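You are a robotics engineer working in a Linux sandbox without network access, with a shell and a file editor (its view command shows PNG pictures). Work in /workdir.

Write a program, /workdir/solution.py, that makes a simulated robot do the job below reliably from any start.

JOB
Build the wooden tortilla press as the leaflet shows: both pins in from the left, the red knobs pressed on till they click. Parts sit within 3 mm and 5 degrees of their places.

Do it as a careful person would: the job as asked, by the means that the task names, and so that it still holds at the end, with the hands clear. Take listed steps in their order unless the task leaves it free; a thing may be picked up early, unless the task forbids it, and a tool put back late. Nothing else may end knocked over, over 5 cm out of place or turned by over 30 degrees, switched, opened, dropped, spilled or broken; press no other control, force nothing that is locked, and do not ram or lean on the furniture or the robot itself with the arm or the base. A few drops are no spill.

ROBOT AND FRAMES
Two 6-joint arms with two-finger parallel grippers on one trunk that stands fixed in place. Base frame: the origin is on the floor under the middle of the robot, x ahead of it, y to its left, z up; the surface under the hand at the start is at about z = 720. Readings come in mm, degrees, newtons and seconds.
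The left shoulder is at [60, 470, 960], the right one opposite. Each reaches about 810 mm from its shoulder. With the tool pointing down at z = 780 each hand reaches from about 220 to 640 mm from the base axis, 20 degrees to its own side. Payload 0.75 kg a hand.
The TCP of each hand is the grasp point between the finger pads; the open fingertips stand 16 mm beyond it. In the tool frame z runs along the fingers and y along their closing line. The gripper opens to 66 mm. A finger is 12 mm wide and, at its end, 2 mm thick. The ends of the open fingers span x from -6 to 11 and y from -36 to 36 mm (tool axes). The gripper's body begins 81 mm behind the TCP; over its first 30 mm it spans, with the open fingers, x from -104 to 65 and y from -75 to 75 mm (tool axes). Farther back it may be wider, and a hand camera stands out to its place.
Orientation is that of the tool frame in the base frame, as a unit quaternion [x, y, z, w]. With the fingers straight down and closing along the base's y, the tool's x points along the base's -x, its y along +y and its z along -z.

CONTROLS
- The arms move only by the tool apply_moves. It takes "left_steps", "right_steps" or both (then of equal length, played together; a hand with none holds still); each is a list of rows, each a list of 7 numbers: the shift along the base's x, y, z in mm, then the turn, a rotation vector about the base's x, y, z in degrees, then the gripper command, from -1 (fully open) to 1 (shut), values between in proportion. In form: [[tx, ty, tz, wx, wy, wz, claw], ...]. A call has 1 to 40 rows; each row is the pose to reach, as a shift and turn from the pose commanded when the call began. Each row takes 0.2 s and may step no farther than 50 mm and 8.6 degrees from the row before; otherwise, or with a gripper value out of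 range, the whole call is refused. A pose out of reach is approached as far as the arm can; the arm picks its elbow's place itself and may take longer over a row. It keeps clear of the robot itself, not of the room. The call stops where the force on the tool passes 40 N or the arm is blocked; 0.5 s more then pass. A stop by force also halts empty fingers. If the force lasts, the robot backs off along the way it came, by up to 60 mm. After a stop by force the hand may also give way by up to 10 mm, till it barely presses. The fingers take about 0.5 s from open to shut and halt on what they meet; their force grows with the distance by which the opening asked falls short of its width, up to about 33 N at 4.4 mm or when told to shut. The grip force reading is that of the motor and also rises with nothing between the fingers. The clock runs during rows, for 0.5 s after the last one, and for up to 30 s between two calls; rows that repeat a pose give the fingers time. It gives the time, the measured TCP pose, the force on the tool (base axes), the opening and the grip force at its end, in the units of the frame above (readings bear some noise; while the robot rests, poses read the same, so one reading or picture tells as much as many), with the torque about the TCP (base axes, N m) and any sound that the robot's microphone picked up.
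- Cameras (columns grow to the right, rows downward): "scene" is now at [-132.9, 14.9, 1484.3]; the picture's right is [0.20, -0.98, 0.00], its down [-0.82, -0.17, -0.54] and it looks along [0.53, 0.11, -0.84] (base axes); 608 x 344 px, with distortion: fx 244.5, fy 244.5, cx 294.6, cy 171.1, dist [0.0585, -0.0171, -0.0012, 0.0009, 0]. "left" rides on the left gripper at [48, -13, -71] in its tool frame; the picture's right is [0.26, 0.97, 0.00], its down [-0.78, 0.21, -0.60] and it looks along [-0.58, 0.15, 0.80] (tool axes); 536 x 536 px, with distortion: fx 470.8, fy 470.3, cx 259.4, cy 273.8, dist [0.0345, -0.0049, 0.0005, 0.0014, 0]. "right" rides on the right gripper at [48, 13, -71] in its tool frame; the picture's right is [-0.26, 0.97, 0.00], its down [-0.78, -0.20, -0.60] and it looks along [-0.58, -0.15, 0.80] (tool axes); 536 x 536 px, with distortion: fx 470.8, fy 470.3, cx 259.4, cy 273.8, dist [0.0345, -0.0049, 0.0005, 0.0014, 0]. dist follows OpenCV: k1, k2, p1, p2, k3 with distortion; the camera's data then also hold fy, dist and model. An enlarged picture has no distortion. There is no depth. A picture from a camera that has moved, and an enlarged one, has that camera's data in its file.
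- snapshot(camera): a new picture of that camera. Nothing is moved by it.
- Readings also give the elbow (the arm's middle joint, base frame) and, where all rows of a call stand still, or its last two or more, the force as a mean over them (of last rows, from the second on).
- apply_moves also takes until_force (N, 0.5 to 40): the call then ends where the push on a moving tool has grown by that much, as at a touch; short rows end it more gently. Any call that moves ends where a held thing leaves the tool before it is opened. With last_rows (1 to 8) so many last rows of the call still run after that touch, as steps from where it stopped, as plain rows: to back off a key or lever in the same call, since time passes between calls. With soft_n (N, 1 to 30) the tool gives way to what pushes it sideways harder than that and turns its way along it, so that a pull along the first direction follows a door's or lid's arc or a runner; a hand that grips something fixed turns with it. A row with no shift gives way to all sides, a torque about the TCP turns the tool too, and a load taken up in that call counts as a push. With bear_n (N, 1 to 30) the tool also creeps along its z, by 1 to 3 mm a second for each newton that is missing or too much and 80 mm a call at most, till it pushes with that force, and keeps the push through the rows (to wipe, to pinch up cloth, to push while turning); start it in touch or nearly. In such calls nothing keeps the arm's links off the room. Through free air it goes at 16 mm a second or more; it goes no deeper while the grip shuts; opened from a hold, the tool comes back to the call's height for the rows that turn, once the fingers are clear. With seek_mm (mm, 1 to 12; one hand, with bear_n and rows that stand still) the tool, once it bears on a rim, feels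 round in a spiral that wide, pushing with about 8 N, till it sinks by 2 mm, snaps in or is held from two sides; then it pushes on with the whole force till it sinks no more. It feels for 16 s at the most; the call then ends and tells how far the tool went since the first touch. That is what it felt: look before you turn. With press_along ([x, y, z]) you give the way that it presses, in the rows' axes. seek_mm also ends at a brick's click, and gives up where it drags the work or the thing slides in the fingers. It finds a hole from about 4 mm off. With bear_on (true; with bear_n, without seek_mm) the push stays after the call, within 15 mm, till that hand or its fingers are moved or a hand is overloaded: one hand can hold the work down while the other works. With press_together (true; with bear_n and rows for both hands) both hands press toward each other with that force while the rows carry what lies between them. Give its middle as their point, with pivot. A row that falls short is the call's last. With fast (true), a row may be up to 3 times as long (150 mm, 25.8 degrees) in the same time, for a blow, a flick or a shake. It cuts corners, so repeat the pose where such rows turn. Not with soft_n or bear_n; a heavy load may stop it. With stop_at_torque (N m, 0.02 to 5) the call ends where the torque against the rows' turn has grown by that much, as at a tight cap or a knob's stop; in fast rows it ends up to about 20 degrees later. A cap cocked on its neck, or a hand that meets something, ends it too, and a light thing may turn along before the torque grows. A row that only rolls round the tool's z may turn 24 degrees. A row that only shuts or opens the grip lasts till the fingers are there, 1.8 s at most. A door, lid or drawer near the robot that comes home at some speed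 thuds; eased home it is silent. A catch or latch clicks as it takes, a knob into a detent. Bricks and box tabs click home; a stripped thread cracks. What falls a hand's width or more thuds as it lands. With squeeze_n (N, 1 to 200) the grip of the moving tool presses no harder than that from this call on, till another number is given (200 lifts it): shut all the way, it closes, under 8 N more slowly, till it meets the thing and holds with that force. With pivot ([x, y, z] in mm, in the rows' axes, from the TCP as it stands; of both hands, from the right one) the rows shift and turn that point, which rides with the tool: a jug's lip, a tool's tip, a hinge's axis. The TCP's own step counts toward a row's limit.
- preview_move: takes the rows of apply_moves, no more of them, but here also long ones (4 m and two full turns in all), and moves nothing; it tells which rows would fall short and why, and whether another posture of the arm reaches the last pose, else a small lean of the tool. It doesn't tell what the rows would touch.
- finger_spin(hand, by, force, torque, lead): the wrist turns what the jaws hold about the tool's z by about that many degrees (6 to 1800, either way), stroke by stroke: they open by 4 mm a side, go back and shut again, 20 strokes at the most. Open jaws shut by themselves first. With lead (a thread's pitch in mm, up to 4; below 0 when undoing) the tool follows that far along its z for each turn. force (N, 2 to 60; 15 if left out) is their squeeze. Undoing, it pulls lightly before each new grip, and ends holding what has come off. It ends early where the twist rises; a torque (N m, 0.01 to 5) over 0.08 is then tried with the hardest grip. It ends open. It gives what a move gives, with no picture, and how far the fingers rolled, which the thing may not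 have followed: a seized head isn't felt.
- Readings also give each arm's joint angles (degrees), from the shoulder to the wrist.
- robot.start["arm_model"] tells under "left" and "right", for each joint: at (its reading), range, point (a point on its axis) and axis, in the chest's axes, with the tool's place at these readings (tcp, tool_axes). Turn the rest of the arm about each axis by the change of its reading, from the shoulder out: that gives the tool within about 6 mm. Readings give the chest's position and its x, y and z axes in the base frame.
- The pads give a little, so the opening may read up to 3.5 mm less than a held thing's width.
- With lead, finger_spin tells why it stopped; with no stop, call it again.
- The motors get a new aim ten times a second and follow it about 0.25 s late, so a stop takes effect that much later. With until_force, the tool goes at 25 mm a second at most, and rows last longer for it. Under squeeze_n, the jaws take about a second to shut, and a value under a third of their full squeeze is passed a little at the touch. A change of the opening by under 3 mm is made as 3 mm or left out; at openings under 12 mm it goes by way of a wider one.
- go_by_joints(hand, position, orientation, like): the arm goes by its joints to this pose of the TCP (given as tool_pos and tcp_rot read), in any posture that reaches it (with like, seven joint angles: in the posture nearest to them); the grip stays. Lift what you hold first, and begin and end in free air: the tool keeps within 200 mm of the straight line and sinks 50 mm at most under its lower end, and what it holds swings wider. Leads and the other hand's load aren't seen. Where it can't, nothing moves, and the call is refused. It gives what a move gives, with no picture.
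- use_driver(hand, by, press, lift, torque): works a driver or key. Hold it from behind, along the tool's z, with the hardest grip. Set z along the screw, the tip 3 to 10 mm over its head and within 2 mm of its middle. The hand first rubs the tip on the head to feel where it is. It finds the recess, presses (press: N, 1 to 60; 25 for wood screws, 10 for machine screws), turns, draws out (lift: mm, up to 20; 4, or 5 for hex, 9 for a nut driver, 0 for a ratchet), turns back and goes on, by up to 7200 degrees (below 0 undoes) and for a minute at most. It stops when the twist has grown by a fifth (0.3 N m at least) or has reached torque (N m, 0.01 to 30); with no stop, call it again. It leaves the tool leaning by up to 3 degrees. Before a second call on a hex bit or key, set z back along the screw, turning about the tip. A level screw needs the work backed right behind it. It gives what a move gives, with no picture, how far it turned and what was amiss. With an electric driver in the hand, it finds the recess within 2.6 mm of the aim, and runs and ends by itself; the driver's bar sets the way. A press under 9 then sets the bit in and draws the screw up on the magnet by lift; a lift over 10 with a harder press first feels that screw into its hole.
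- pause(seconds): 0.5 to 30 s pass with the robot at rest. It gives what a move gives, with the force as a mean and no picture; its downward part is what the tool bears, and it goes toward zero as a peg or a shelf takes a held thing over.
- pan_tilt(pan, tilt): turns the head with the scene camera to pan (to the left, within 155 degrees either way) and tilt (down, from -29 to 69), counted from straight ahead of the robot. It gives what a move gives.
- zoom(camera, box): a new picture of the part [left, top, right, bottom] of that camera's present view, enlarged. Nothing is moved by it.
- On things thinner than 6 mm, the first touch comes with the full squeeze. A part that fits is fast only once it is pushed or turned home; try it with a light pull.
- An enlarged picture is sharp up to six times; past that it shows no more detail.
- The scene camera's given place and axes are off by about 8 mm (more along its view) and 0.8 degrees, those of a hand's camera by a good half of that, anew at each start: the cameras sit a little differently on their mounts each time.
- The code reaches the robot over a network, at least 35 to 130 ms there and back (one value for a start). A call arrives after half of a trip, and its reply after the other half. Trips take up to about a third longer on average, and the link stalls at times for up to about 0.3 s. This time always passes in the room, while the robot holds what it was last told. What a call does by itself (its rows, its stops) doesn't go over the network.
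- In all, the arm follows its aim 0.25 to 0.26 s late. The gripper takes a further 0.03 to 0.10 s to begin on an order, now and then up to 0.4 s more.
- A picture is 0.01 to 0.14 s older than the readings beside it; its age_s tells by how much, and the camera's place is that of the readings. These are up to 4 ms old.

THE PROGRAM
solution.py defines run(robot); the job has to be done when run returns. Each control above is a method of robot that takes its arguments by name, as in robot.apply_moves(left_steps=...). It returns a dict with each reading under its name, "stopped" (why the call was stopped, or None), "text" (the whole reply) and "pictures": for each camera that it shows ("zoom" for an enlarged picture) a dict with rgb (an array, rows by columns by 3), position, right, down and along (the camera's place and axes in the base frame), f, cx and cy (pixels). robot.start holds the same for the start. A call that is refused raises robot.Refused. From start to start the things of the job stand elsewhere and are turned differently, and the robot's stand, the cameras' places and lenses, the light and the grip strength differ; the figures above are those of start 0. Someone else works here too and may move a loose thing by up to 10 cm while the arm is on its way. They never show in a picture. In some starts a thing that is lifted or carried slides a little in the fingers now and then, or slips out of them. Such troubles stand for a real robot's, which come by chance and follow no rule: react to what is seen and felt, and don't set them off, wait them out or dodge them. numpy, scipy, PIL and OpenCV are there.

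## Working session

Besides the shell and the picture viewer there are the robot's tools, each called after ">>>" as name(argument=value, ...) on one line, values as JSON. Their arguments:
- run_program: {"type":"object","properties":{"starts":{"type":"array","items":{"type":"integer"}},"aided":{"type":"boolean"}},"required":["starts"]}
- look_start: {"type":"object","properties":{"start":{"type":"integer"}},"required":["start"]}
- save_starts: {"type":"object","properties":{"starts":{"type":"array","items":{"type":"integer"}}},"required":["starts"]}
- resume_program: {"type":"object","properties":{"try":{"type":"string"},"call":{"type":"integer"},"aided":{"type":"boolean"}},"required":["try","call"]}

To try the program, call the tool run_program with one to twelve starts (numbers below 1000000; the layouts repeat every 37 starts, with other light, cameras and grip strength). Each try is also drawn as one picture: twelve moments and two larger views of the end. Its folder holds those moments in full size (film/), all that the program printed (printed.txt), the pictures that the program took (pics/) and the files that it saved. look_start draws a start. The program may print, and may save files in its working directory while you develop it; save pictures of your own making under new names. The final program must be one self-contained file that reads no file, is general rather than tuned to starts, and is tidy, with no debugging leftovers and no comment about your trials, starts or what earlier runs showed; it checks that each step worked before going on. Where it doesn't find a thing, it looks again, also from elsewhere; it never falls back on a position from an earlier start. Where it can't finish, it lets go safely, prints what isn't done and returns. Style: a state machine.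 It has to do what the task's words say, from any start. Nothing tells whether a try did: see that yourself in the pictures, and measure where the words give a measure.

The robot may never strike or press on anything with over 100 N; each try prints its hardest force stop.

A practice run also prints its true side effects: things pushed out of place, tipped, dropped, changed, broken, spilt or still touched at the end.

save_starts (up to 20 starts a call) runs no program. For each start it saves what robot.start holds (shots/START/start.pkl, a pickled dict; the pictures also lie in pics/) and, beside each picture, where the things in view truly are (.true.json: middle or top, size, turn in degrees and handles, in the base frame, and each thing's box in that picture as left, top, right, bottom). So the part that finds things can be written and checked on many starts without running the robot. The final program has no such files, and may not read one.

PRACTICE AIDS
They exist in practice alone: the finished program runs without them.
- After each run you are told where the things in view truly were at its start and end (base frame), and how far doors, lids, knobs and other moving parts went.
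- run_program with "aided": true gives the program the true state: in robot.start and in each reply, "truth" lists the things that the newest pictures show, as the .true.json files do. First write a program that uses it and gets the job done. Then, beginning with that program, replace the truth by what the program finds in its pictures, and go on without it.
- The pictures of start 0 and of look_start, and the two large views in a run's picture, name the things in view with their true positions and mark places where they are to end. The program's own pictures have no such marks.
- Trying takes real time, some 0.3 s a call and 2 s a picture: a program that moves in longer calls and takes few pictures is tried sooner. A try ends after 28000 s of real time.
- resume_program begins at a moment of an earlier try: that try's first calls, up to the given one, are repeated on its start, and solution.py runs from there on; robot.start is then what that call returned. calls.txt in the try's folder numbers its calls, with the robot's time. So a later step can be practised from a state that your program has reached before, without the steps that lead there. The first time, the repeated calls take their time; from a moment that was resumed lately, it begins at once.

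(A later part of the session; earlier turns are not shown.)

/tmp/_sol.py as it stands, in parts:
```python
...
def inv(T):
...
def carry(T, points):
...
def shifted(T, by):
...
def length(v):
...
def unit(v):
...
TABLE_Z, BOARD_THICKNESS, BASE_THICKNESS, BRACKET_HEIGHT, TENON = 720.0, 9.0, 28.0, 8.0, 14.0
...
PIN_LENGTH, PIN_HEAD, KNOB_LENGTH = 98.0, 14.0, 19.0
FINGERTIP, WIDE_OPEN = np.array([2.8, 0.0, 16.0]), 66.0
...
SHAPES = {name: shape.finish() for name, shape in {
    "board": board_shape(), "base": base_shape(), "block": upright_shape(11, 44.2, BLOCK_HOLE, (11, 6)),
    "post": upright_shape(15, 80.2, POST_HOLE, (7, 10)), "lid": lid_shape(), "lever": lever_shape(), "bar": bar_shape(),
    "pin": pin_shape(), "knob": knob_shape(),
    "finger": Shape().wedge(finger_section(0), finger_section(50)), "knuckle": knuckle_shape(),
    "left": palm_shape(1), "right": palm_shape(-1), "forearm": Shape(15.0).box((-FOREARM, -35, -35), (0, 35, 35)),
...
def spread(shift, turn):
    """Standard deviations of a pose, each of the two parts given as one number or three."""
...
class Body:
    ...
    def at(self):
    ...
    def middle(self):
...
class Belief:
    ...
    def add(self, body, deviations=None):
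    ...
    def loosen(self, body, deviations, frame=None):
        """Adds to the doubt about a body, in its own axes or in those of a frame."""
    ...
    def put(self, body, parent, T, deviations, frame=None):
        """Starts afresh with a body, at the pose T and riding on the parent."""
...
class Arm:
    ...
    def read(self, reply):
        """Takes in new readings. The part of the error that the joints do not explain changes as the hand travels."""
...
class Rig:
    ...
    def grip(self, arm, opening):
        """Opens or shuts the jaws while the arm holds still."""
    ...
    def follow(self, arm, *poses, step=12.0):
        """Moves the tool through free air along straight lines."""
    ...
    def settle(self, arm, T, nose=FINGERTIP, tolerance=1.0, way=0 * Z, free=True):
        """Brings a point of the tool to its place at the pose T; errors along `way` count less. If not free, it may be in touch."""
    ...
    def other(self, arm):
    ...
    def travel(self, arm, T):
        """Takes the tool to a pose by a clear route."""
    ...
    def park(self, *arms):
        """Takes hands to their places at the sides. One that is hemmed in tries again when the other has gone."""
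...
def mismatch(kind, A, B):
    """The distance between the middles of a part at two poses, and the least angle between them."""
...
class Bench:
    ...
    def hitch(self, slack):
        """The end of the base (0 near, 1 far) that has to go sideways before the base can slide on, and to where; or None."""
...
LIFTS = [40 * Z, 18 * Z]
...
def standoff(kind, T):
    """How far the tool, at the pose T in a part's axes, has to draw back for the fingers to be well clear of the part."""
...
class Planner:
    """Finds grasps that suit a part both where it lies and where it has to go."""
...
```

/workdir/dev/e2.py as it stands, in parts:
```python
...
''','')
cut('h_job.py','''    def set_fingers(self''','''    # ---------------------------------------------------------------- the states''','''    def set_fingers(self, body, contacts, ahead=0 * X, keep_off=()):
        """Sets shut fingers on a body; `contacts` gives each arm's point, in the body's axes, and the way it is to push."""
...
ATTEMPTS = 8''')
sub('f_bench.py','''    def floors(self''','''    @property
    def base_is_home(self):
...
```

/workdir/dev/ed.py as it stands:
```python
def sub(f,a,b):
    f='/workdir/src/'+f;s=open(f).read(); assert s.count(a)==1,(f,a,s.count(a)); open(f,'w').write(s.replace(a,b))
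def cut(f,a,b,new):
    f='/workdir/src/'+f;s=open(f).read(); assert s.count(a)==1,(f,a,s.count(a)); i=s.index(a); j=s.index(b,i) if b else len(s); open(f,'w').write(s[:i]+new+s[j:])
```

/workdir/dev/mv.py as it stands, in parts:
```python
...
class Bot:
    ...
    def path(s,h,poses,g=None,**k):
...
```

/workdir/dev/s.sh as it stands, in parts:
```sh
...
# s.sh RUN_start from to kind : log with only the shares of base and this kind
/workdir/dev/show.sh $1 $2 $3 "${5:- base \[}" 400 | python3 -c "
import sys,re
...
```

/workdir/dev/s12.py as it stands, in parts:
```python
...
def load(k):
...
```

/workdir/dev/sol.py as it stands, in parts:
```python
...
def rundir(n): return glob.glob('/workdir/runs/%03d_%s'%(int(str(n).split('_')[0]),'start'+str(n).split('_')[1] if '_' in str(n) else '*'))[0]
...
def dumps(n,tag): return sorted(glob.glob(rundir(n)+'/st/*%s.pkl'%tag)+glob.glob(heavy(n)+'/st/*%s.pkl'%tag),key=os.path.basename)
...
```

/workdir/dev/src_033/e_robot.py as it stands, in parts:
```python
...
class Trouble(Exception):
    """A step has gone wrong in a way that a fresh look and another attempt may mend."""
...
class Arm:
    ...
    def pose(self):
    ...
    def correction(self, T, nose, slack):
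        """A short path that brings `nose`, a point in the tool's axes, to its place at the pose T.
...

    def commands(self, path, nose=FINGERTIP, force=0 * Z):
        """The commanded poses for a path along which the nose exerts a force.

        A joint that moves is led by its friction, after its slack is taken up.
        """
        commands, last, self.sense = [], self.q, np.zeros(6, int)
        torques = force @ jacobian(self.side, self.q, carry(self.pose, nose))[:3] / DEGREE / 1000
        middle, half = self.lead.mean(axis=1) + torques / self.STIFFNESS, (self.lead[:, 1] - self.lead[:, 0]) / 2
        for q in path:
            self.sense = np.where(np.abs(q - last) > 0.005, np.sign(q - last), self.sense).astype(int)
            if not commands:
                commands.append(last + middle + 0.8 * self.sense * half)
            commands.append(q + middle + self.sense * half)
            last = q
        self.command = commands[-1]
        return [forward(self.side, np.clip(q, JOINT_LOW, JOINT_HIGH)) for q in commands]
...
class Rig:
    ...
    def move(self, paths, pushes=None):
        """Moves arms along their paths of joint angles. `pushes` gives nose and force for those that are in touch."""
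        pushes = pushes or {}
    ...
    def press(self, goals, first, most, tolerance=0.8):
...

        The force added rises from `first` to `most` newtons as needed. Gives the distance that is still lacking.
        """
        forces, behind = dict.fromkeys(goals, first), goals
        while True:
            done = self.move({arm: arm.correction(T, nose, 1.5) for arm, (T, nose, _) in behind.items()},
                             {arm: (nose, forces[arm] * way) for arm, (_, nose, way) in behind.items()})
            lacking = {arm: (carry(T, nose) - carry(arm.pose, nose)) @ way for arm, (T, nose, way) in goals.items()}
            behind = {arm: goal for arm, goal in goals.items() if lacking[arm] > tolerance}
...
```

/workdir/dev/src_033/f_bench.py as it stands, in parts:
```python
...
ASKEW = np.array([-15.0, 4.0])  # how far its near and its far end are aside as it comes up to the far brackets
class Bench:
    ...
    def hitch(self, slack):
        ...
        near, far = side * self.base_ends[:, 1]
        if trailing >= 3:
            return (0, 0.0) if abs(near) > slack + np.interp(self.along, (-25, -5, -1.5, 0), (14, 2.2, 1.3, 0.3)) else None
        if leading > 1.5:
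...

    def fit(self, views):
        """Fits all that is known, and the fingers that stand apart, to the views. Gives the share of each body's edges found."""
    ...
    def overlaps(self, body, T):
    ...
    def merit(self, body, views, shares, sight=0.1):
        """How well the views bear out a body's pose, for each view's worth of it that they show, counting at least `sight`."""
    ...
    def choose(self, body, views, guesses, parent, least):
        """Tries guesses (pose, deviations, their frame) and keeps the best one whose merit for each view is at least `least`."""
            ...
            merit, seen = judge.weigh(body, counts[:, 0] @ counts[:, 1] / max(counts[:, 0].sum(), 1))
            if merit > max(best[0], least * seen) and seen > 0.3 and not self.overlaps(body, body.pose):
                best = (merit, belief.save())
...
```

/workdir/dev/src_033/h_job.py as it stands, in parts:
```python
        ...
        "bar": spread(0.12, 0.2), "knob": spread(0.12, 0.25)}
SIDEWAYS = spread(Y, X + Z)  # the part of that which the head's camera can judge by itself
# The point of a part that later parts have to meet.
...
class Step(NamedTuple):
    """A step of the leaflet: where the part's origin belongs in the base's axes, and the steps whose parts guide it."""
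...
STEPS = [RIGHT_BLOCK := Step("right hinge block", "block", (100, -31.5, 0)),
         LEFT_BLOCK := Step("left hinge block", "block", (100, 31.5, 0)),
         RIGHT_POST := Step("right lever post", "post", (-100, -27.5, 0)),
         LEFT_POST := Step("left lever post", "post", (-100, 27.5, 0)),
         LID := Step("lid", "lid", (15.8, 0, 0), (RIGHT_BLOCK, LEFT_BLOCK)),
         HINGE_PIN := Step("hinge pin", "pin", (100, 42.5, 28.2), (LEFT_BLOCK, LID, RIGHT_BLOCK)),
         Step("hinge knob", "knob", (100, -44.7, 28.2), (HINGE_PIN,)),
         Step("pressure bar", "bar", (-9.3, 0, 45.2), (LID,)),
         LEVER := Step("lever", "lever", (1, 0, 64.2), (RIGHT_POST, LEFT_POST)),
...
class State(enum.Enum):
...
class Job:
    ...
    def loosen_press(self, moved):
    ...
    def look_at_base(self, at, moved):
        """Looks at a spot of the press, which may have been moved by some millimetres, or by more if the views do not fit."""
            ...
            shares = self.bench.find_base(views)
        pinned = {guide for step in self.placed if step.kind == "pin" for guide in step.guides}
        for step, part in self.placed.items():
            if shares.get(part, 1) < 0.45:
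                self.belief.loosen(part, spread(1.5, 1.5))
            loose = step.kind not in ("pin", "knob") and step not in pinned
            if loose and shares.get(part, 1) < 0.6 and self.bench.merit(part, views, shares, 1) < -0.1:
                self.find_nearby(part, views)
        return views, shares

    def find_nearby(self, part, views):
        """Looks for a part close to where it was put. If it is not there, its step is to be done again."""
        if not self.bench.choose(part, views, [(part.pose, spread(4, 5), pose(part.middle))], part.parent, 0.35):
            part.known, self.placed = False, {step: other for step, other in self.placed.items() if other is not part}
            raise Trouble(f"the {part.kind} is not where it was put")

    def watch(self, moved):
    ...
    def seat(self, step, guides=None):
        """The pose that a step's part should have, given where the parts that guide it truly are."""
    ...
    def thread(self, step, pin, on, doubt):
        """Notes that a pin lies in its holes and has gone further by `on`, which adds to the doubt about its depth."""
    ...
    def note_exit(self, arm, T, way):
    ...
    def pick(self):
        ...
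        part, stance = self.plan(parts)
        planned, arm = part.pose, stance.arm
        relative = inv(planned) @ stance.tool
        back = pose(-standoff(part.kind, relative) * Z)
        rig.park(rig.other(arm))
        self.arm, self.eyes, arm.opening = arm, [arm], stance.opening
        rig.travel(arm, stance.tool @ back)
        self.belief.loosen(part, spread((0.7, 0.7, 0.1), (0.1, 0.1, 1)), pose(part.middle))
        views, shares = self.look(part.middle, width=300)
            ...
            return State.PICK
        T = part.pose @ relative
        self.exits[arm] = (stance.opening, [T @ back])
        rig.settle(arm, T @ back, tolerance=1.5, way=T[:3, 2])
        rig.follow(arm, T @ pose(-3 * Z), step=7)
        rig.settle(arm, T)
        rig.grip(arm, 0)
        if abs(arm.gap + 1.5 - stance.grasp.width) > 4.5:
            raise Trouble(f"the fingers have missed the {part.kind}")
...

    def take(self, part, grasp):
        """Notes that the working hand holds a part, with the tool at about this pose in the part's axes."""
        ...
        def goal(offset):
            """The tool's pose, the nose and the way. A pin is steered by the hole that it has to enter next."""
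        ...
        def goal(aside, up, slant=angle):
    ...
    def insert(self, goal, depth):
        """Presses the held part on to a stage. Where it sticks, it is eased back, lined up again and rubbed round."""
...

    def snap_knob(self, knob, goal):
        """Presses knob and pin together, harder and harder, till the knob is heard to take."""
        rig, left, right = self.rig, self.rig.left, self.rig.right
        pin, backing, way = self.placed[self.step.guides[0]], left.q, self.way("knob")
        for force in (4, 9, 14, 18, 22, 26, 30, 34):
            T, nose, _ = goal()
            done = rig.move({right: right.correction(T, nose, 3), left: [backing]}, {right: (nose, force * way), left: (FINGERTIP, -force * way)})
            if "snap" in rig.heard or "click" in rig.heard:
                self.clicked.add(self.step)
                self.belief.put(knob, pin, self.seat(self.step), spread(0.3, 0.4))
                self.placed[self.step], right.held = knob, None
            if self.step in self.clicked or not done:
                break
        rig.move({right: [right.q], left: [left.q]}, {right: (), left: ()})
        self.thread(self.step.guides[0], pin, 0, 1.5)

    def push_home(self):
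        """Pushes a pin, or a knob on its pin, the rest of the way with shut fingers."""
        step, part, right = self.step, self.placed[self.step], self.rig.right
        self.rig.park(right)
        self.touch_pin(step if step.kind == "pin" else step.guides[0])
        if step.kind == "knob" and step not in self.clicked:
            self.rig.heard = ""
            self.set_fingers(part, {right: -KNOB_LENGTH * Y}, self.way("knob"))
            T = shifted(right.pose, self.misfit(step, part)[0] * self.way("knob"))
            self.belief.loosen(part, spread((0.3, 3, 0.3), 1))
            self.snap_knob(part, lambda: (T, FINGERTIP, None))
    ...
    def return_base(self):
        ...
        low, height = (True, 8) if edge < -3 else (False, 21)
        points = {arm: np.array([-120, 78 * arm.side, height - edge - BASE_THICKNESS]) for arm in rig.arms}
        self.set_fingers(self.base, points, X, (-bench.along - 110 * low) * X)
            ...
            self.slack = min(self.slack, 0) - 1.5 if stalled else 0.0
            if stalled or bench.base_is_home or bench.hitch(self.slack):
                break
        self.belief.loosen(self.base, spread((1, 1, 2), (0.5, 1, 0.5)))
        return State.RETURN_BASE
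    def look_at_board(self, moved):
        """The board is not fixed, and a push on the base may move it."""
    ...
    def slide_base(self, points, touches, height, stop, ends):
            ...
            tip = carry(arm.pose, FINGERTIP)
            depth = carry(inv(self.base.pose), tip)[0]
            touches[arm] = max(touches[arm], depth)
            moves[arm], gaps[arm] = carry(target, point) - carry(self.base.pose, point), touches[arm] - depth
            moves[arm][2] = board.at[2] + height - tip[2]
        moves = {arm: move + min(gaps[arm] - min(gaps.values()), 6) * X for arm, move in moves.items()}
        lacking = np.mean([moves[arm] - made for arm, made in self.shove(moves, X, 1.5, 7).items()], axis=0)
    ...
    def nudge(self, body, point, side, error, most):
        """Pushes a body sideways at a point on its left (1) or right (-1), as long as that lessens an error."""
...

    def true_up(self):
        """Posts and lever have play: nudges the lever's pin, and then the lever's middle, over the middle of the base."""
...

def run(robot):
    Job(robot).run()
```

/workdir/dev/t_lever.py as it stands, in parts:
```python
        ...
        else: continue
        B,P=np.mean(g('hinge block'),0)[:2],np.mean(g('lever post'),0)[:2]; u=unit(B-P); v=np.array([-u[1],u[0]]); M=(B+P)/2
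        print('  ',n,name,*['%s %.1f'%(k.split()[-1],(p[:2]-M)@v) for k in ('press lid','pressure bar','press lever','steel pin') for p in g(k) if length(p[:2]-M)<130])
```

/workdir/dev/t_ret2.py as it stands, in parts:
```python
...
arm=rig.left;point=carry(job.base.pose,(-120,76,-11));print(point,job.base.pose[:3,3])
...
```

```bash
cd /workdir/dev; cat > /tmp/e1.py <<'EOF'
import sys; sys.path.insert(0,'/workdir/dev')
from ed import *
# 1 snap
sub('e_robot.py','''    def commands(self, path, nose=FINGERTIP, force=0 * Z):
        """The commanded poses for a path along which the nose exerts a force.

        A joint that moves is led by its friction, after its slack is taken up.
        """''','''    def commands(self, path, nose=FINGERTIP, force=0 * Z, share=1.0):
        """The commanded poses for a path along which the nose exerts a force.

        A joint that moves is led by a share of its friction, after its slack is taken up.
        """''')
sub('e_robot.py','''middle, half = self.lead.mean(axis=1) + torques / self.STIFFNESS, (self.lead[:, 1] - self.lead[:, 0]) / 2''',
 '''middle, half = self.lead.mean(axis=1) + torques / self.STIFFNESS, share * (self.lead[:, 1] - self.lead[:, 0]) / 2''')
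sub('e_robot.py','''`pushes` gives nose and force for those that are in touch."""''','''`pushes` gives nose, force and lead for those that are in touch."""''')
sub('e_robot.py','''        The force added rises from `first` to `most` newtons as needed. Gives the distance that is still lacking.
        """
        forces, behind = dict.fromkeys(goals, first), goals
        while True:
            done = self.move({arm: arm.correction(T, nose, 1.5) for arm, (T, nose, _) in behind.items()},
                             {arm: (nose, forces[arm] * way) for arm, (_, nose, way) in behind.items()})
''','''        The force added rises from `first` to `most` newtons as needed; an arm that has arrived relaxes, lest it creep on.
        Gives the distance that is still lacking.
        """
        forces, behind = dict.fromkeys(goals, first), goals
        while True:
            done = self.move({arm: arm.correction(T, nose, 1.5) if arm in behind else [arm.q] for arm, (T, nose, _) in goals.items()},
                             {arm: (nose, forces[arm] * way * (arm in behind)) for arm, (_, nose, way) in goals.items()})
''')
cut('h_job.py','    def snap_knob(self, knob, goal):','    def push_home(self):','''    def snap_knob(self, knob, goal):
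        """Presses knob and pin together, harder and harder, till the knob is heard to take.

        The joints' leads show in the force reading, so they shrink as the force grows.
        """
        rig, left, right = self.rig, self.rig.left, self.rig.right
        pin, backing, way = self.placed[self.step.guides[0]], left.q, self.way("knob")
        for force in (4, 9, 14, 18, 22, 26, 30, 34):
            T, nose, _ = goal()
            done = rig.move({right: right.correction(T, nose, 3), left: [backing]},
                            {right: (nose, force * way, np.interp(force, (10, 26), (1, 0))), left: (FINGERTIP, -force * way, 0)})
            if "snap" in rig.heard or "click" in rig.heard:
                self.clicked.add(self.step)
                self.belief.put(knob, pin, self.seat(self.step), spread(0.3, 0.4))
                self.placed[self.step], right.held = knob, None
            if self.step in self.clicked or not done:
                break
        rig.move({right: [right.q], left: [left.q]}, {right: (), left: ()})
        self.thread(self.step.guides[0], pin, 0, 1.5)
        if not done and self.step not in self.clicked:
            self.note_exit(left, left.pose, -way)
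            self.exits[right] = (None, [shifted(right.pose, -22 * way), shifted(right.pose, 30 * Z - 30 * way)])
            self.loosen_press(4)
            raise Trouble("the push on the knob was stopped")

''')
# 2 look_at_base
cut('h_job.py','        pinned = {guide for step in self.placed','    def find_nearby(','''        pinned = {guide for step in self.placed if step.kind == "pin" for guide in step.guides}
        for step, part in self.placed.items():
            if shares.get(part, 1) > 0.6:
                continue
            least = max(self.bench.merit(part, views, shares) + 0.1, 0.35)
            seated = [(self.seat(step), spread(1.2, 1.2), pose(part.middle))]
            if step.kind != "pin" and self.bench.choose(part, views, seated, part.parent, least):
                continue
            if shares[part] < 0.45:
                self.belief.loosen(part, spread(1.5, 1.5))
            if step.kind != "pin" and step not in pinned | self.clicked and self.bench.merit(part, views, shares, 1) < -0.1:
                self.find_nearby(part, views)
        return views, shares

''')
sub('f_bench.py','''if merit > max(best[0], least * seen) and seen > 0.3 and not self.overlaps(body, body.pose):''',
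 '''if merit > max(best[0], least * seen) and seen > 0.3 and not (parent is self.board and self.overlaps(body, body.pose)):''')
# 4 hitch
cut('f_bench.py','''        if trailing >= 3:
            return (0, 0.0)''','    def fit(self, views):','''        if trailing >= 3 and far < 5:
            return (0, 0.0) if abs(near) > slack + np.interp(self.along, (-25, -5, -1.5, 0), (14, 2.2, 1.3, 0.3)) else None
        if leading > 1.5:
            return (1, -1.5 * side) if far > (2 if trailing > -2.5 else 9) + slack else None
        if leading > -42 and abs(far - ASKEW[1]) > np.interp(leading, (-42, -6), (13, 3.8)) + slack / 2:
            return 1, ASKEW[1] * side
        return (0, ASKEW[0] * side) if leading > -6 and far - near < 10 - slack else None

''')
EOF
python3 /tmp/e1.py; cat t_ret2.py | head -40
```

```text
from sol import *
job=state(23,'0626_return_base');rig,bench=job.rig,job.bench
job.base.local=resting_base(-210);near,far=bench.base_ends
arm=rig.left;point=carry(job.base.pose,(-120,76,-11));print(point,job.base.pose[:3,3])
hand=empty_hand('left',0)
cl={'plat':Cluster([('platform',np.eye(4))]),'board':Cluster([('board',bench.board.pose)]),'base':Cluster([('base',job.base.pose)]),'parts':Cluster([(p.kind,p.pose) for p in job.placed.values()]),'risen':Cluster([(p.kind,shifted(p.pose,12*X+24*Z)) for p in job.placed.values()])}
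for heading,lean in ((-90,45),(-105,45),(-105,32),(-120,24),(-90,32),(-105,58),(-120,45)):
  res=[]
  for roll in range(0,360,15):
    R=pointing(heading,lean,roll);T=shifted(R,point-carry(R,FINGERTIP))
    back=0
    while back<15 and (gap:=cl['base'].clearance(hand,shifted(T,-back*X)))<-0.2: back-=gap
    T=shifted(T,-back*X)
    c={k:round(v.clearance(hand,T)) for k,v in cl.items() if k!='base'}
    res.append((min(c.values()),roll,round(arm.strain(T),1),round(back),c))
  for r in sorted(res,key=lambda r:-r[0])[:2]: print(heading,lean,R[:3,2],r)
```

```bash
cd /workdir/dev; cat > /tmp/e2.py <<'EOF'
import sys; sys.path.insert(0,'/workdir/dev')
from ed import *
sub('h_job.py','np.array([-120, 78 * arm.side, height - edge - BASE_THICKNESS])','np.array([-120, 70 * arm.side, height - edge - BASE_THICKNESS])')
sub('h_job.py','''            if stalled or bench.base_is_home or bench.hitch(self.slack):
                break
''','''            slipped = any(abs(carry(inv(self.base.pose) @ arm.pose, FINGERTIP)[1]) > 83 for arm in points)
            if stalled or slipped or bench.base_is_home or bench.hitch(self.slack):
                break
''')
sub('h_job.py','''            depth = carry(inv(self.base.pose), tip)[0]
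            touches[arm] = max(touches[arm], depth)
            moves[arm], gaps[arm] = carry(target, point) - carry(self.base.pose, point), touches[arm] - depth
            moves[arm][2] = board.at[2] + height - tip[2]
''','''            depth, aside, _ = carry(inv(self.base.pose), tip)
            touches[arm] = max(touches[arm], depth)
            moves[arm], gaps[arm] = carry(target, point) - carry(self.base.pose, point), touches[arm] - depth
            moves[arm][1] += np.clip(aside, point[1] - 12, point[1] + 12 - 8 * (arm.side > 0)) - aside
            moves[arm][2] = board.at[2] + height - tip[2]
''')
sub('h_job.py','''np.clip(aside, point[1] - 12, point[1] + 12 - 8 * (arm.side > 0)) - aside''','''np.clip(aside * arm.side, 56, 74) * arm.side - aside''')
# pick: shared approach
sub('h_job.py','''        planned, arm = part.pose, stance.arm
        relative = inv(planned) @ stance.tool
        back = pose(-standoff(part.kind, relative) * Z)
        rig.park(rig.other(arm))
        self.arm, self.eyes, arm.opening = arm, [arm], stance.opening
        rig.travel(arm, stance.tool @ back)
        self.belief.loosen''','''        planned, arm = part.pose, stance.arm
        self.hover(stance, part)
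        self.belief.loosen''')
sub('h_job.py','''        T = part.pose @ relative
        self.exits[arm] = (stance.opening, [T @ back])
        rig.settle(arm, T @ back, tolerance=1.5, way=T[:3, 2])
        rig.follow(arm, T @ pose(-3 * Z), step=7)
        rig.settle(arm, T)
        rig.grip(arm, 0)
        if abs(arm.gap''','''        self.reach_in(stance, part, inv(planned) @ stance.tool)
        rig.grip(arm, 0)
        if abs(arm.gap''')
sub('h_job.py','''    def take(self, part, grasp):''','''    def hover(self, stance, part):
        """Takes an open hand to where it stands off from a part, and the other one out of the way."""
        self.arm, self.eyes, stance.arm.opening = stance.arm, [stance.arm], stance.opening
        self.rig.park(self.rig.other(self.arm))
        self.rig.travel(self.arm, stance.tool @ pose(-standoff(part.kind, inv(part.pose) @ stance.tool) * Z))

    def reach_in(self, stance, part, grasp):
        """Puts the open fingers round a part, with the tool at this pose in the part's axes."""
        T, back = part.pose @ grasp, pose(-standoff(part.kind, grasp) * Z)
        self.exits[self.arm] = (stance.opening, [T @ back])
        self.rig.settle(self.arm, T @ back, tolerance=1.5, way=T[:3, 2])
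        self.rig.follow(self.arm, T @ pose(-3 * Z), step=7)
        self.rig.settle(self.arm, T)

    def take(self, part, grasp):''')
sub('h_job.py','''         Step("pressure bar", "bar"''','''         BAR := Step("pressure bar", "bar"''')
cut('h_job.py','    def true_up(self):','def run(robot):','''    def inspect(self):
        """Has a fresh look at the press with the hands clear, starting each part from its place. Gives the shares found."""
        self.eyes = []
        self.rig.park(*self.rig.arms)
        self.look_at_board(0.3)
        for step, part in self.placed.items():
            self.belief.put(part, part.parent, self.base.pose @ pose(step.place), AFRESH[step.kind], pose(part.middle))
        for _ in range(2):
            _, shares = self.look_at_base(self.base.at + 30 * Z, 1.5)
        return shares

    def true_up(self):
        """The parts have play sideways: sets the posts upright, and then the bar and the lever over the middle of the base."""
        if LEVER_KNOB not in self.clicked:
            return State.REPORT
        self.inspect()
        pin, knob = self.placed[LEVER_PIN], self.placed[LEVER_KNOB]

        def lean():
            return pin.local[1, 3] - LEVER_PIN.place[1] - 0.5

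        if lean() > 2.2:
            self.nudge(pin, PIN_HEAD * Y, 1, lean, 5)
        elif lean() < -2.2:
            self.nudge(knob, -KNOB_LENGTH * Y, -1, lean, 5)
        elif abs(self.placed[BAR].local[1, 3]) > 1.9:
            self.centre(BAR)
        elif abs(self.placed[LEVER].local[1, 3]) > 1.6:
            self.centre(LEVER)
        else:
            return State.REPORT
        return State.TRUE_UP

    def centre(self, step):
        """Closes the fingers lightly on a part with the hand at the part's place, which draws it there."""
        part = self.placed[step]
        stances = Planner(self.rig, self.bench, part).stances(self.rig.arms, part.pose, LIFTS, least=1.0).values()
        stance = min((stance for stance in stances if abs(stance.tool[1, 1]) > 0.9), key=lambda stance: stance.price, default=None)
        if stance is None:
            raise Trouble(f"the fingers cannot get at the {part.kind}")
        grasp = inv(part.pose) @ stance.tool
        self.hover(stance, part)
        self.look_at_base(part.middle, 0.5)
        self.reach_in(stance, part, grasp)
        self.look_at_base(part.middle, 0.5)
        self.rig.settle(self.arm, self.base.pose @ pose(step.place) @ grasp, tolerance=0.4, way=Z, free=False)
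        self.rig.grip(self.arm, stance.grasp.width - 1)

    def report(self):
        """Takes the hands clear, has a last look, and says what is not done."""
        shares, undone = self.inspect(), []
        for step in STEPS:
            part, place = self.placed.get(step), self.base.pose @ pose(step.place)
            distance, angle = mismatch(step.kind, part.pose, place) if part and shares.get(part, 1) > 0.5 else (np.inf, np.inf)
            if distance > 3 or angle > 5 or (step.kind == "knob" and step not in self.clicked):
                undone.append(step.name)
        if not self.bench.base_is_home:
            undone.append("base back in its brackets")
        print("Not done: " + ", ".join(undone) if undone else "The tortilla press is built.")
        return State.DONE


''')
sub('h_job.py','''SIDEWAYS = spread''','''# How far from its place a seated part is looked for when nothing is taken for known.
AFRESH = {**dict.fromkeys(("block", "post"), spread((0.5, 0.7, 0.1), (1.2, 0.6, 1))),
          **dict.fromkeys(("lid", "bar", "lever"), spread((1, 2, 0.1), (0.5, 0.2, 1.3))),
          "pin": spread((0.5, 2, 0.3), 0.4), "knob": spread(0.3, 0.4)}
SIDEWAYS = spread''')
EOF
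python3 /tmp/e2.py; cat > t_insp.py <<'EOF'
"t_insp.py : inspect() replayed on dumped looks, against the truth"
from sol import *
N=dict(block='hinge block', post='lever post', lid='press lid', bar='pressure bar', lever='press lever', pin='steel pin', knob='red knob')
for run in sys.argv[1:]:
    marks=[int(l.split()[0]) for l in open(rundir(run)+'/dev.txt') if '=====' in l and ('true_up' in l or 'report' in l)]
    looks=[f for f in dumps(run,'') if '/look' in f]
    for n in marks:
        c=[f for f in looks if int(os.path.basename(f)[4:8])>n]
        for f in c[:3]:
            job,views,bodies,a,k,truth=pickle.load(open(f,'rb'))
            if len(bodies)>1: break
        new={s.name:s for s in STEPS}; job.placed={new[s.name]:p for s,p in job.placed.items()}; job.clicked={new[s.name] for s in job.clicked}
        job.eyes=[]; job.look=lambda at,arms=None,width=0: (views,job.bench.fit(views)); job.rig.park=lambda *a:None; job.look_at_board=lambda m: job.look_at_base(job.base.at,m)
        old={s:(inv(job.base.pose)@p.pose)[:3,3]-s.place for s,p in job.placed.items()}
        t0=time.time(); sh=job.inspect()
        t=truth['things'] if isinstance(truth,dict) else truth
        g=lambda k:[np.array(x['centre']) for x in t if x['name']==k]
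        B,P=np.mean(g('hinge block'),0)[:2],np.mean(g('lever post'),0)[:2]; u=unit(B-P); v=np.array([-u[1],u[0]]); M=np.array(g('press base')[0][:2])
        print(run,n,'%.1fs'%(time.time()-t0))
        out=[]
        for s,p in job.placed.items():
            d=carry(inv(job.base.pose),p.middle)-SHAPES[s.kind].middle-s.place
            tr=min(g(N[s.kind]),key=lambda c:length(c-p.middle),default=np.zeros(3)); ty=(tr[:2]-M)@v-SHAPES[s.kind].middle[1]-s.place[1]
            out.append('%s %.2f %s/%.1f'%(s.kind,sh.get(p,-1),d.round(1).tolist(),ty))
        print('   ',' | '.join(out))
EOF
python3 t_insp.py 34_44 34_78 34_79 34_53 34_45
```

```text
Traceback (most recent call last):
  File "/workdir/dev/t_insp.py", line 18, in <module>
    B,P=np.mean(g('hinge block'),0)[:2],np.mean(g('lever post'),0)[:2]; u=unit(B-P); v=np.array([-u[1],u[0]]); M=np.array(g('press base')[0][:2])
                                                                                                                          ~~~~~~~~~~~~~~~^^^
IndexError: list index out of range
```

```bash
cd /workdir/dev; python3 - <<'EOF'
import re
s=open('t_insp.py').read()
s=s.replace("""        t=truth['things'] if isinstance(truth,dict) else truth
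        g=lambda k:[np.array(x['centre']) for x in t if x['name']==k]
""","""        for f2 in [f]+[x for x in looks if int(os.path.basename(x)[4:8])<=n][::-1][:4]:
            t=pickle.load(open(f2,'rb'))[5]; t=t['things'] if isinstance(t,dict) else t
            g=lambda k:[np.array(x['centre']) for x in t if x['name']==k]
            if len(g('hinge block'))==2 and len(g('lever post'))==2: break
""").replace("M=np.array(g('press base')[0][:2])","M=(B+P)/2")
open('t_insp.py','w').write(s)
EOF
python3 t_insp.py 34_44 34_78 34_79 34_53 34_45
```

```text
34_44 869 1.1s
    block 0.91 [-0.3, -0.1, -0.0]/0.0 | block 0.94 [-0.2, 0.1, -0.0]/-0.0 | post 1.00 [0.4, -0.3, 0.0]/0.0 | post 0.93 [0.4, -0.6, 0.0]/-0.0 | lid 0.90 [-1.3, 0.5, 0.0]/0.5 | pin 0.78 [-0.6, 1.6, -0.6]/2.0 | knob 0.91 [-0.6, 1.4, -0.5]/1.7 | bar 0.99 [-1.0, 1.1, -0.0]/0.5 | lever 0.89 [0.2, -1.9, -0.0]/-2.5 | pin 0.74 [0.2, 1.0, -0.6]/3.0 | knob 0.88 [0.4, 1.5, -0.7]/1.7
34_44 891 1.1s
    block 0.91 [-0.2, -0.1, -0.0]/0.0 | block 1.00 [-0.2, -0.0, -0.0]/-0.0 | post 1.00 [0.4, -0.2, 0.0]/0.0 | post 0.95 [0.4, -0.5, 0.0]/-0.0 | lid 0.92 [-1.3, 0.5, 0.0]/0.5 | pin 0.81 [-0.7, 1.4, -0.6]/2.0 | knob 0.90 [-0.7, 1.4, -0.7]/1.7 | bar 1.00 [-0.9, 0.5, 0.0]/0.5 | lever 0.76 [0.2, 0.2, -0.0]/0.5 | pin 0.77 [0.2, 1.0, -0.6]/3.0 | knob 0.91 [0.2, 1.5, -0.8]/1.7
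34_44 896 1.0s
    block 0.91 [-0.2, -0.1, -0.0]/0.0 | block 1.00 [-0.2, 0.1, -0.0]/-0.0 | post 1.00 [0.4, -0.2, 0.0]/0.0 | post 0.92 [0.4, -0.5, 0.0]/-0.0 | lid 0.91 [-1.3, 0.5, 0.0]/0.5 | pin 0.80 [-0.7, 1.5, -0.6]/2.0 | knob 0.90 [-0.7, 1.4, -0.7]/1.7 | bar 0.97 [-0.8, 0.7, -0.0]/0.5 | lever 0.77 [0.1, 0.3, -0.0]/0.5 | pin 0.78 [0.2, 1.2, -0.6]/3.0 | knob 0.91 [0.2, 1.6, -0.8]/1.7
34_78 934 1.1s
    block 0.96 [-0.1, -0.1, -0.0]/0.0 | block 0.97 [-0.1, -0.4, -0.0]/-0.0 | post 0.93 [0.4, 0.0, 0.0]/-0.5 | post 0.77 [0.1, -0.6, 0.0]/0.5 | lid 0.94 [-1.2, -0.7, -0.0]/-0.3 | pin 0.82 [-0.6, 1.6, -0.6]/2.0 | knob 0.92 [-0.7, 1.4, -0.6]/0.7 | bar 1.00 [-0.7, -0.9, -0.0]/-1.2 | lever 0.90 [-0.7, -2.9, 0.0]/-2.2 | pin 0.82 [-0.2, 1.7, -0.6]/2.5 | knob 0.96 [-0.5, 1.6, -0.7]/1.2
34_78 957 1.1s
    block 0.95 [-0.2, -1.0, -0.0]/0.0 | block 0.98 [-0.2, -1.0, -0.0]/-0.0 | post 0.94 [0.5, -0.3, 0.0]/-0.5 | post 0.98 [0.4, 0.1, 0.0]/0.5 | lid 0.95 [-1.2, -1.5, -0.0]/-1.3 | pin 0.84 [-0.7, 0.3, -0.7]/2.0 | knob 0.94 [-0.7, 0.3, -0.7]/0.7 | bar 0.87 [-1.2, -1.9, -0.0]/-1.2 | lever 0.87 [0.4, 7.3, 0.1]/7.7 | pin 0.83 [0.4, 2.0, -0.5]/2.5 | knob 0.93 [0.8, 1.8, -0.1]/2.2
34_78 986 1.9s
    block 0.93 [-0.3, -0.5, -0.0]/0.0 | block 0.97 [-0.4, -1.1, -0.0]/-0.0 | post 0.98 [0.4, -0.1, 0.0]/-0.5 | post 0.98 [0.2, -0.0, 0.0]/0.5 | lid 0.91 [-1.1, -1.3, -0.1]/-1.3 | pin 0.83 [-0.9, 0.7, -0.8]/2.0 | knob 0.95 [-0.9, 0.6, -0.8]/0.7 | bar 0.98 [-1.6, -1.7, -0.0]/-1.2 | lever 0.95 [0.2, -1.4, 0.0]/-1.3 | pin 0.86 [0.0, 2.2, -0.5]/2.5 | knob 0.94 [0.5, 2.2, -0.1]/2.2
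34_78 1016 1.8s
    block 0.95 [-0.1, -0.2, -0.0]/0.0 | block 0.95 [-0.2, -0.4, 0.0]/-0.0 | post 0.94 [0.5, -0.2, 0.0]/0.0 | post 0.99 [0.4, -0.2, 0.0]/-0.0 | lid 0.92 [-1.2, -1.0, -0.0]/-1.1 | pin 0.82 [-0.7, 1.3, -0.6]/2.0 | knob 0.94 [-0.6, 1.0, -0.7]/0.7 | bar 0.97 [-1.0, -1.6, -0.0]/-0.9 | lever 0.91 [0.8, -1.4, 0.0]/-1.0 | pin 0.82 [0.4, 1.6, -0.5]/3.0 | knob 0.90 [0.8, 1.4, -0.2]/1.7
34_78 1046 1.0s
    block 0.95 [-0.1, -0.2, -0.0]/0.0 | block 0.95 [-0.1, -0.4, -0.0]/-0.0 | post 0.83 [0.6, -0.1, 0.0]/0.0 | post 0.99 [0.4, -0.2, 0.0]/-0.0 | lid 0.92 [-1.2, -1.0, -0.0]/-1.1 | pin 0.81 [-0.7, 1.3, -0.6]/2.0 | knob 0.93 [-0.7, 1.0, -0.7]/0.7 | bar 0.97 [-1.1, -1.6, -0.0]/-0.9 | lever 0.91 [0.8, -1.4, 0.0]/-1.0 | pin 0.82 [0.5, 1.6, -0.5]/3.0 | knob 0.91 [0.8, 1.3, -0.2]/1.7
34_79 885 1.1s
    block 1.00 [-0.2, 0.1, -0.0]/0.0 | block 0.92 [-0.2, -0.4, -0.0]/-0.0 | post 0.99 [0.2, 0.1, 0.0]/0.0 | post 0.88 [0.2, 0.2, 0.0]/-0.0 | lid 0.88 [-1.1, -1.4, 0.0]/-1.5 | pin 0.76 [-0.6, 2.5, -0.6]/3.0 | knob 0.91 [-0.6, 2.1, -0.7]/1.7 | bar 0.97 [-0.3, -1.6, 0.0]/-2.5 | lever 0.85 [-0.3, -2.1, 0.0]/-2.5 | pin 0.76 [-0.2, 2.4, -0.6]/3.0 | knob 0.83 [0.1, 2.2, -0.4]/1.7
34_79 915 1.1s
    block 0.95 [-0.0, -0.0, -0.0]/0.0 | block 0.90 [-0.3, -0.4, -0.0]/-0.0 | post 0.99 [0.2, 0.1, 0.0]/0.0 | post 0.85 [0.2, 0.1, 0.0]/-0.0 | lid 0.89 [-1.2, -1.5, 0.0]/-1.5 | pin 0.82 [-0.7, 2.4, -0.6]/3.0 | knob 0.92 [-0.6, 2.0, -0.6]/1.7 | bar 0.98 [-1.2, -1.8, 0.0]/-1.5 | lever 0.77 [-0.2, 0.7, -0.0]/0.5 | pin 0.77 [-0.0, 2.5, -0.6]/3.0 | knob 0.87 [0.3, 2.2, -0.3]/2.7
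34_79 920 1.0s
    block 0.97 [-0.2, -0.1, -0.0]/0.0 | block 0.79 [-0.3, -0.5, -0.0]/-0.0 | post 1.00 [0.2, 0.1, 0.0]/0.0 | post 0.86 [0.2, 0.4, 0.0]/-0.0 | lid 0.88 [-1.2, -1.5, 0.0]/-1.5 | pin 0.82 [-0.7, 2.5, -0.6]/3.0 | knob 0.91 [-0.7, 2.2, -0.6]/1.7 | bar 0.93 [-0.8, -1.8, 0.0]/-1.5 | lever 0.75 [-0.1, 0.7, -0.0]/0.5 | pin 0.76 [0.1, 1.3, -0.6]/3.0 | knob 0.91 [0.5, 1.9, -0.5]/2.7
34_53 923 1.1s
    block 0.95 [-0.1, -0.1, -0.0]/-0.0 | block 0.96 [-0.2, -0.1, -0.0]/0.0 | post 0.93 [0.2, -0.1, 0.0]/0.0 | post 0.91 [0.3, -0.2, 0.0]/-0.0 | lid 0.96 [-1.3, -0.2, 0.0]/-0.1 | pin 0.92 [-0.8, 1.0, -0.7]/2.0 | knob 0.91 [-0.8, 1.1, -0.8]/1.7 | bar 0.97 [-0.6, -0.3, -0.0]/0.1 | lever 0.97 [-1.1, -1.8, -0.0]/-1.0 | pin 0.83 [-0.3, 1.6, -0.6]/2.0 | knob 0.95 [-0.6, 1.3, -0.8]/1.7
34_53 953 1.1s
    block 0.92 [-0.1, -0.1, -0.0]/-0.0 | block 1.00 [-0.1, -0.1, -0.0]/0.0 | post 0.97 [0.3, -0.4, 0.0]/-0.0 | post 0.80 [0.2, -0.1, 0.0]/0.0 | lid 0.94 [-1.3, -0.2, 0.0]/-0.1 | pin 0.81 [-0.8, 1.3, -0.7]/2.0 | knob 0.93 [-0.9, 1.2, -0.8]/1.7 | bar 0.98 [-0.7, -0.4, -0.0]/0.1 | lever 0.94 [-0.8, 0.2, -0.0]/1.0 | pin 0.84 [-0.3, 1.5, -0.6]/2.0 | knob 0.95 [-0.6, 1.2, -0.7]/1.7
34_53 958 1.0s
    block 0.92 [0.1, -0.1, 0.0]/-0.0 | block 1.00 [-0.0, -0.1, -0.0]/0.0 | post 0.99 [0.2, -0.5, -0.0]/-0.0 | post 0.82 [0.2, -0.3, 0.0]/0.0 | lid 0.93 [-1.3, -0.1, 0.0]/-0.1 | pin 0.83 [-0.7, 1.4, -0.7]/2.0 | knob 0.93 [-0.7, 1.3, -0.7]/1.7 | bar 0.98 [-0.5, -0.4, -0.0]/0.1 | lever 0.92 [-0.7, 0.3, -0.0]/1.0 | pin 0.84 [-0.3, 1.5, -0.6]/2.0 | knob 0.95 [-0.5, 1.3, -0.7]/1.7
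34_45 1067 1.1s
    block 0.99 [-0.0, -0.2, -0.0]/0.0 | block 0.94 [-0.1, -0.3, -0.0]/-0.0 | post 0.97 [0.4, -0.3, 0.0]/0.0 | post 0.93 [0.2, -0.3, 0.0]/-0.0 | lid 0.97 [-1.2, -1.1, -0.0]/-1.1 | pin 0.84 [-0.6, 1.4, -0.6]/2.0 | knob 0.95 [-0.8, 1.2, -0.8]/1.7 | bar 0.93 [-0.2, -1.5, -0.0]/-0.9 | lever 0.84 [-0.1, -3.4, -0.0]/-3.0 | pin 0.83 [0.0, 1.7, -0.6]/3.0 | knob 0.90 [0.4, 1.5, -0.2]/1.7
34_45 1093 3.9s
    block 0.94 [0.3, -0.8, 0.0]/0.0 | block 0.58 [0.2, -4.4, 0.2]/-0.0 | post 0.71 [0.8, 5.3, -0.2]/0.0 | post 0.71 [1.1, 6.6, -0.1]/-0.0 | lid 0.80 [-1.3, -1.7, -0.0]/-4.5 | pin 0.88 [-0.5, 1.2, -0.7]/2.0 | knob 0.97 [-0.6, 1.0, -0.8]/1.7 | bar 0.64 [0.0, -11.5, -0.1]/-6.4 | lever 0.60 [2.3, 17.4, 1.3]/14.1 | pin 0.61 [2.0, 14.8, -0.7]/8.0 | knob 0.56 [6.2, 14.1, 3.5]/7.9
34_45 1114 3.1s
    block 0.99 [0.4, -0.4, 0.1]/0.0 | block 0.65 [-0.1, -5.6, -0.1]/-0.0 | post 0.61 [0.7, 2.9, -0.1]/0.0 | post 0.76 [1.4, 5.2, 0.0]/-0.0 | lid 0.80 [-1.3, -1.6, -0.0]/-3.7 | pin 0.80 [-0.5, 1.5, -0.7]/2.0 | knob 0.95 [-0.5, 1.2, -0.8]/1.7 | lever 0.62 [-0.5, -6.7, 0.0]/12.1 | pin 0.74 [1.5, 11.7, -0.3]/7.0 | knob 0.82 [11.2, 12.0, 9.3]/6.8
34_45 1146 4.3s
    block 0.95 [0.4, -0.7, 0.1]/0.0 | block 0.68 [0.1, 2.6, -0.4]/-0.0 | post 0.68 [-0.0, 1.3, -0.4]/-0.5 | post 0.84 [1.6, 4.7, -0.0]/0.5 | lid 0.91 [-1.1, -1.8, -0.1]/-3.0 | pin 0.95 [-0.5, 1.3, -0.8]/2.0 | knob 0.95 [-0.6, 1.0, -0.9]/0.7 | lever 0.69 [1.0, 12.1, 0.1]/8.8 | pin 0.60 [0.9, 10.4, -1.0]/7.5 | knob 0.54 [-4.5, 6.5, -5.4]/7.3
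34_45 1178 3.1s
    block 0.95 [0.5, -0.8, 0.0]/0.0 | block 0.67 [-0.2, 2.6, 0.1]/-0.0 | post 0.68 [-0.1, 1.5, -0.5]/-0.5 | post 0.89 [1.8, 4.7, 0.1]/0.5 | lid 0.91 [-1.1, -1.8, -0.0]/-3.0 | pin 0.96 [-0.6, 1.3, -0.7]/2.0 | knob 0.95 [-0.6, 1.0, -0.8]/0.7 | lever 0.82 [1.3, 12.2, 0.1]/8.8 | pin 0.60 [1.1, 10.4, -1.0]/7.5 | knob 0.55 [-4.4, 6.5, -5.5]/7.3
```

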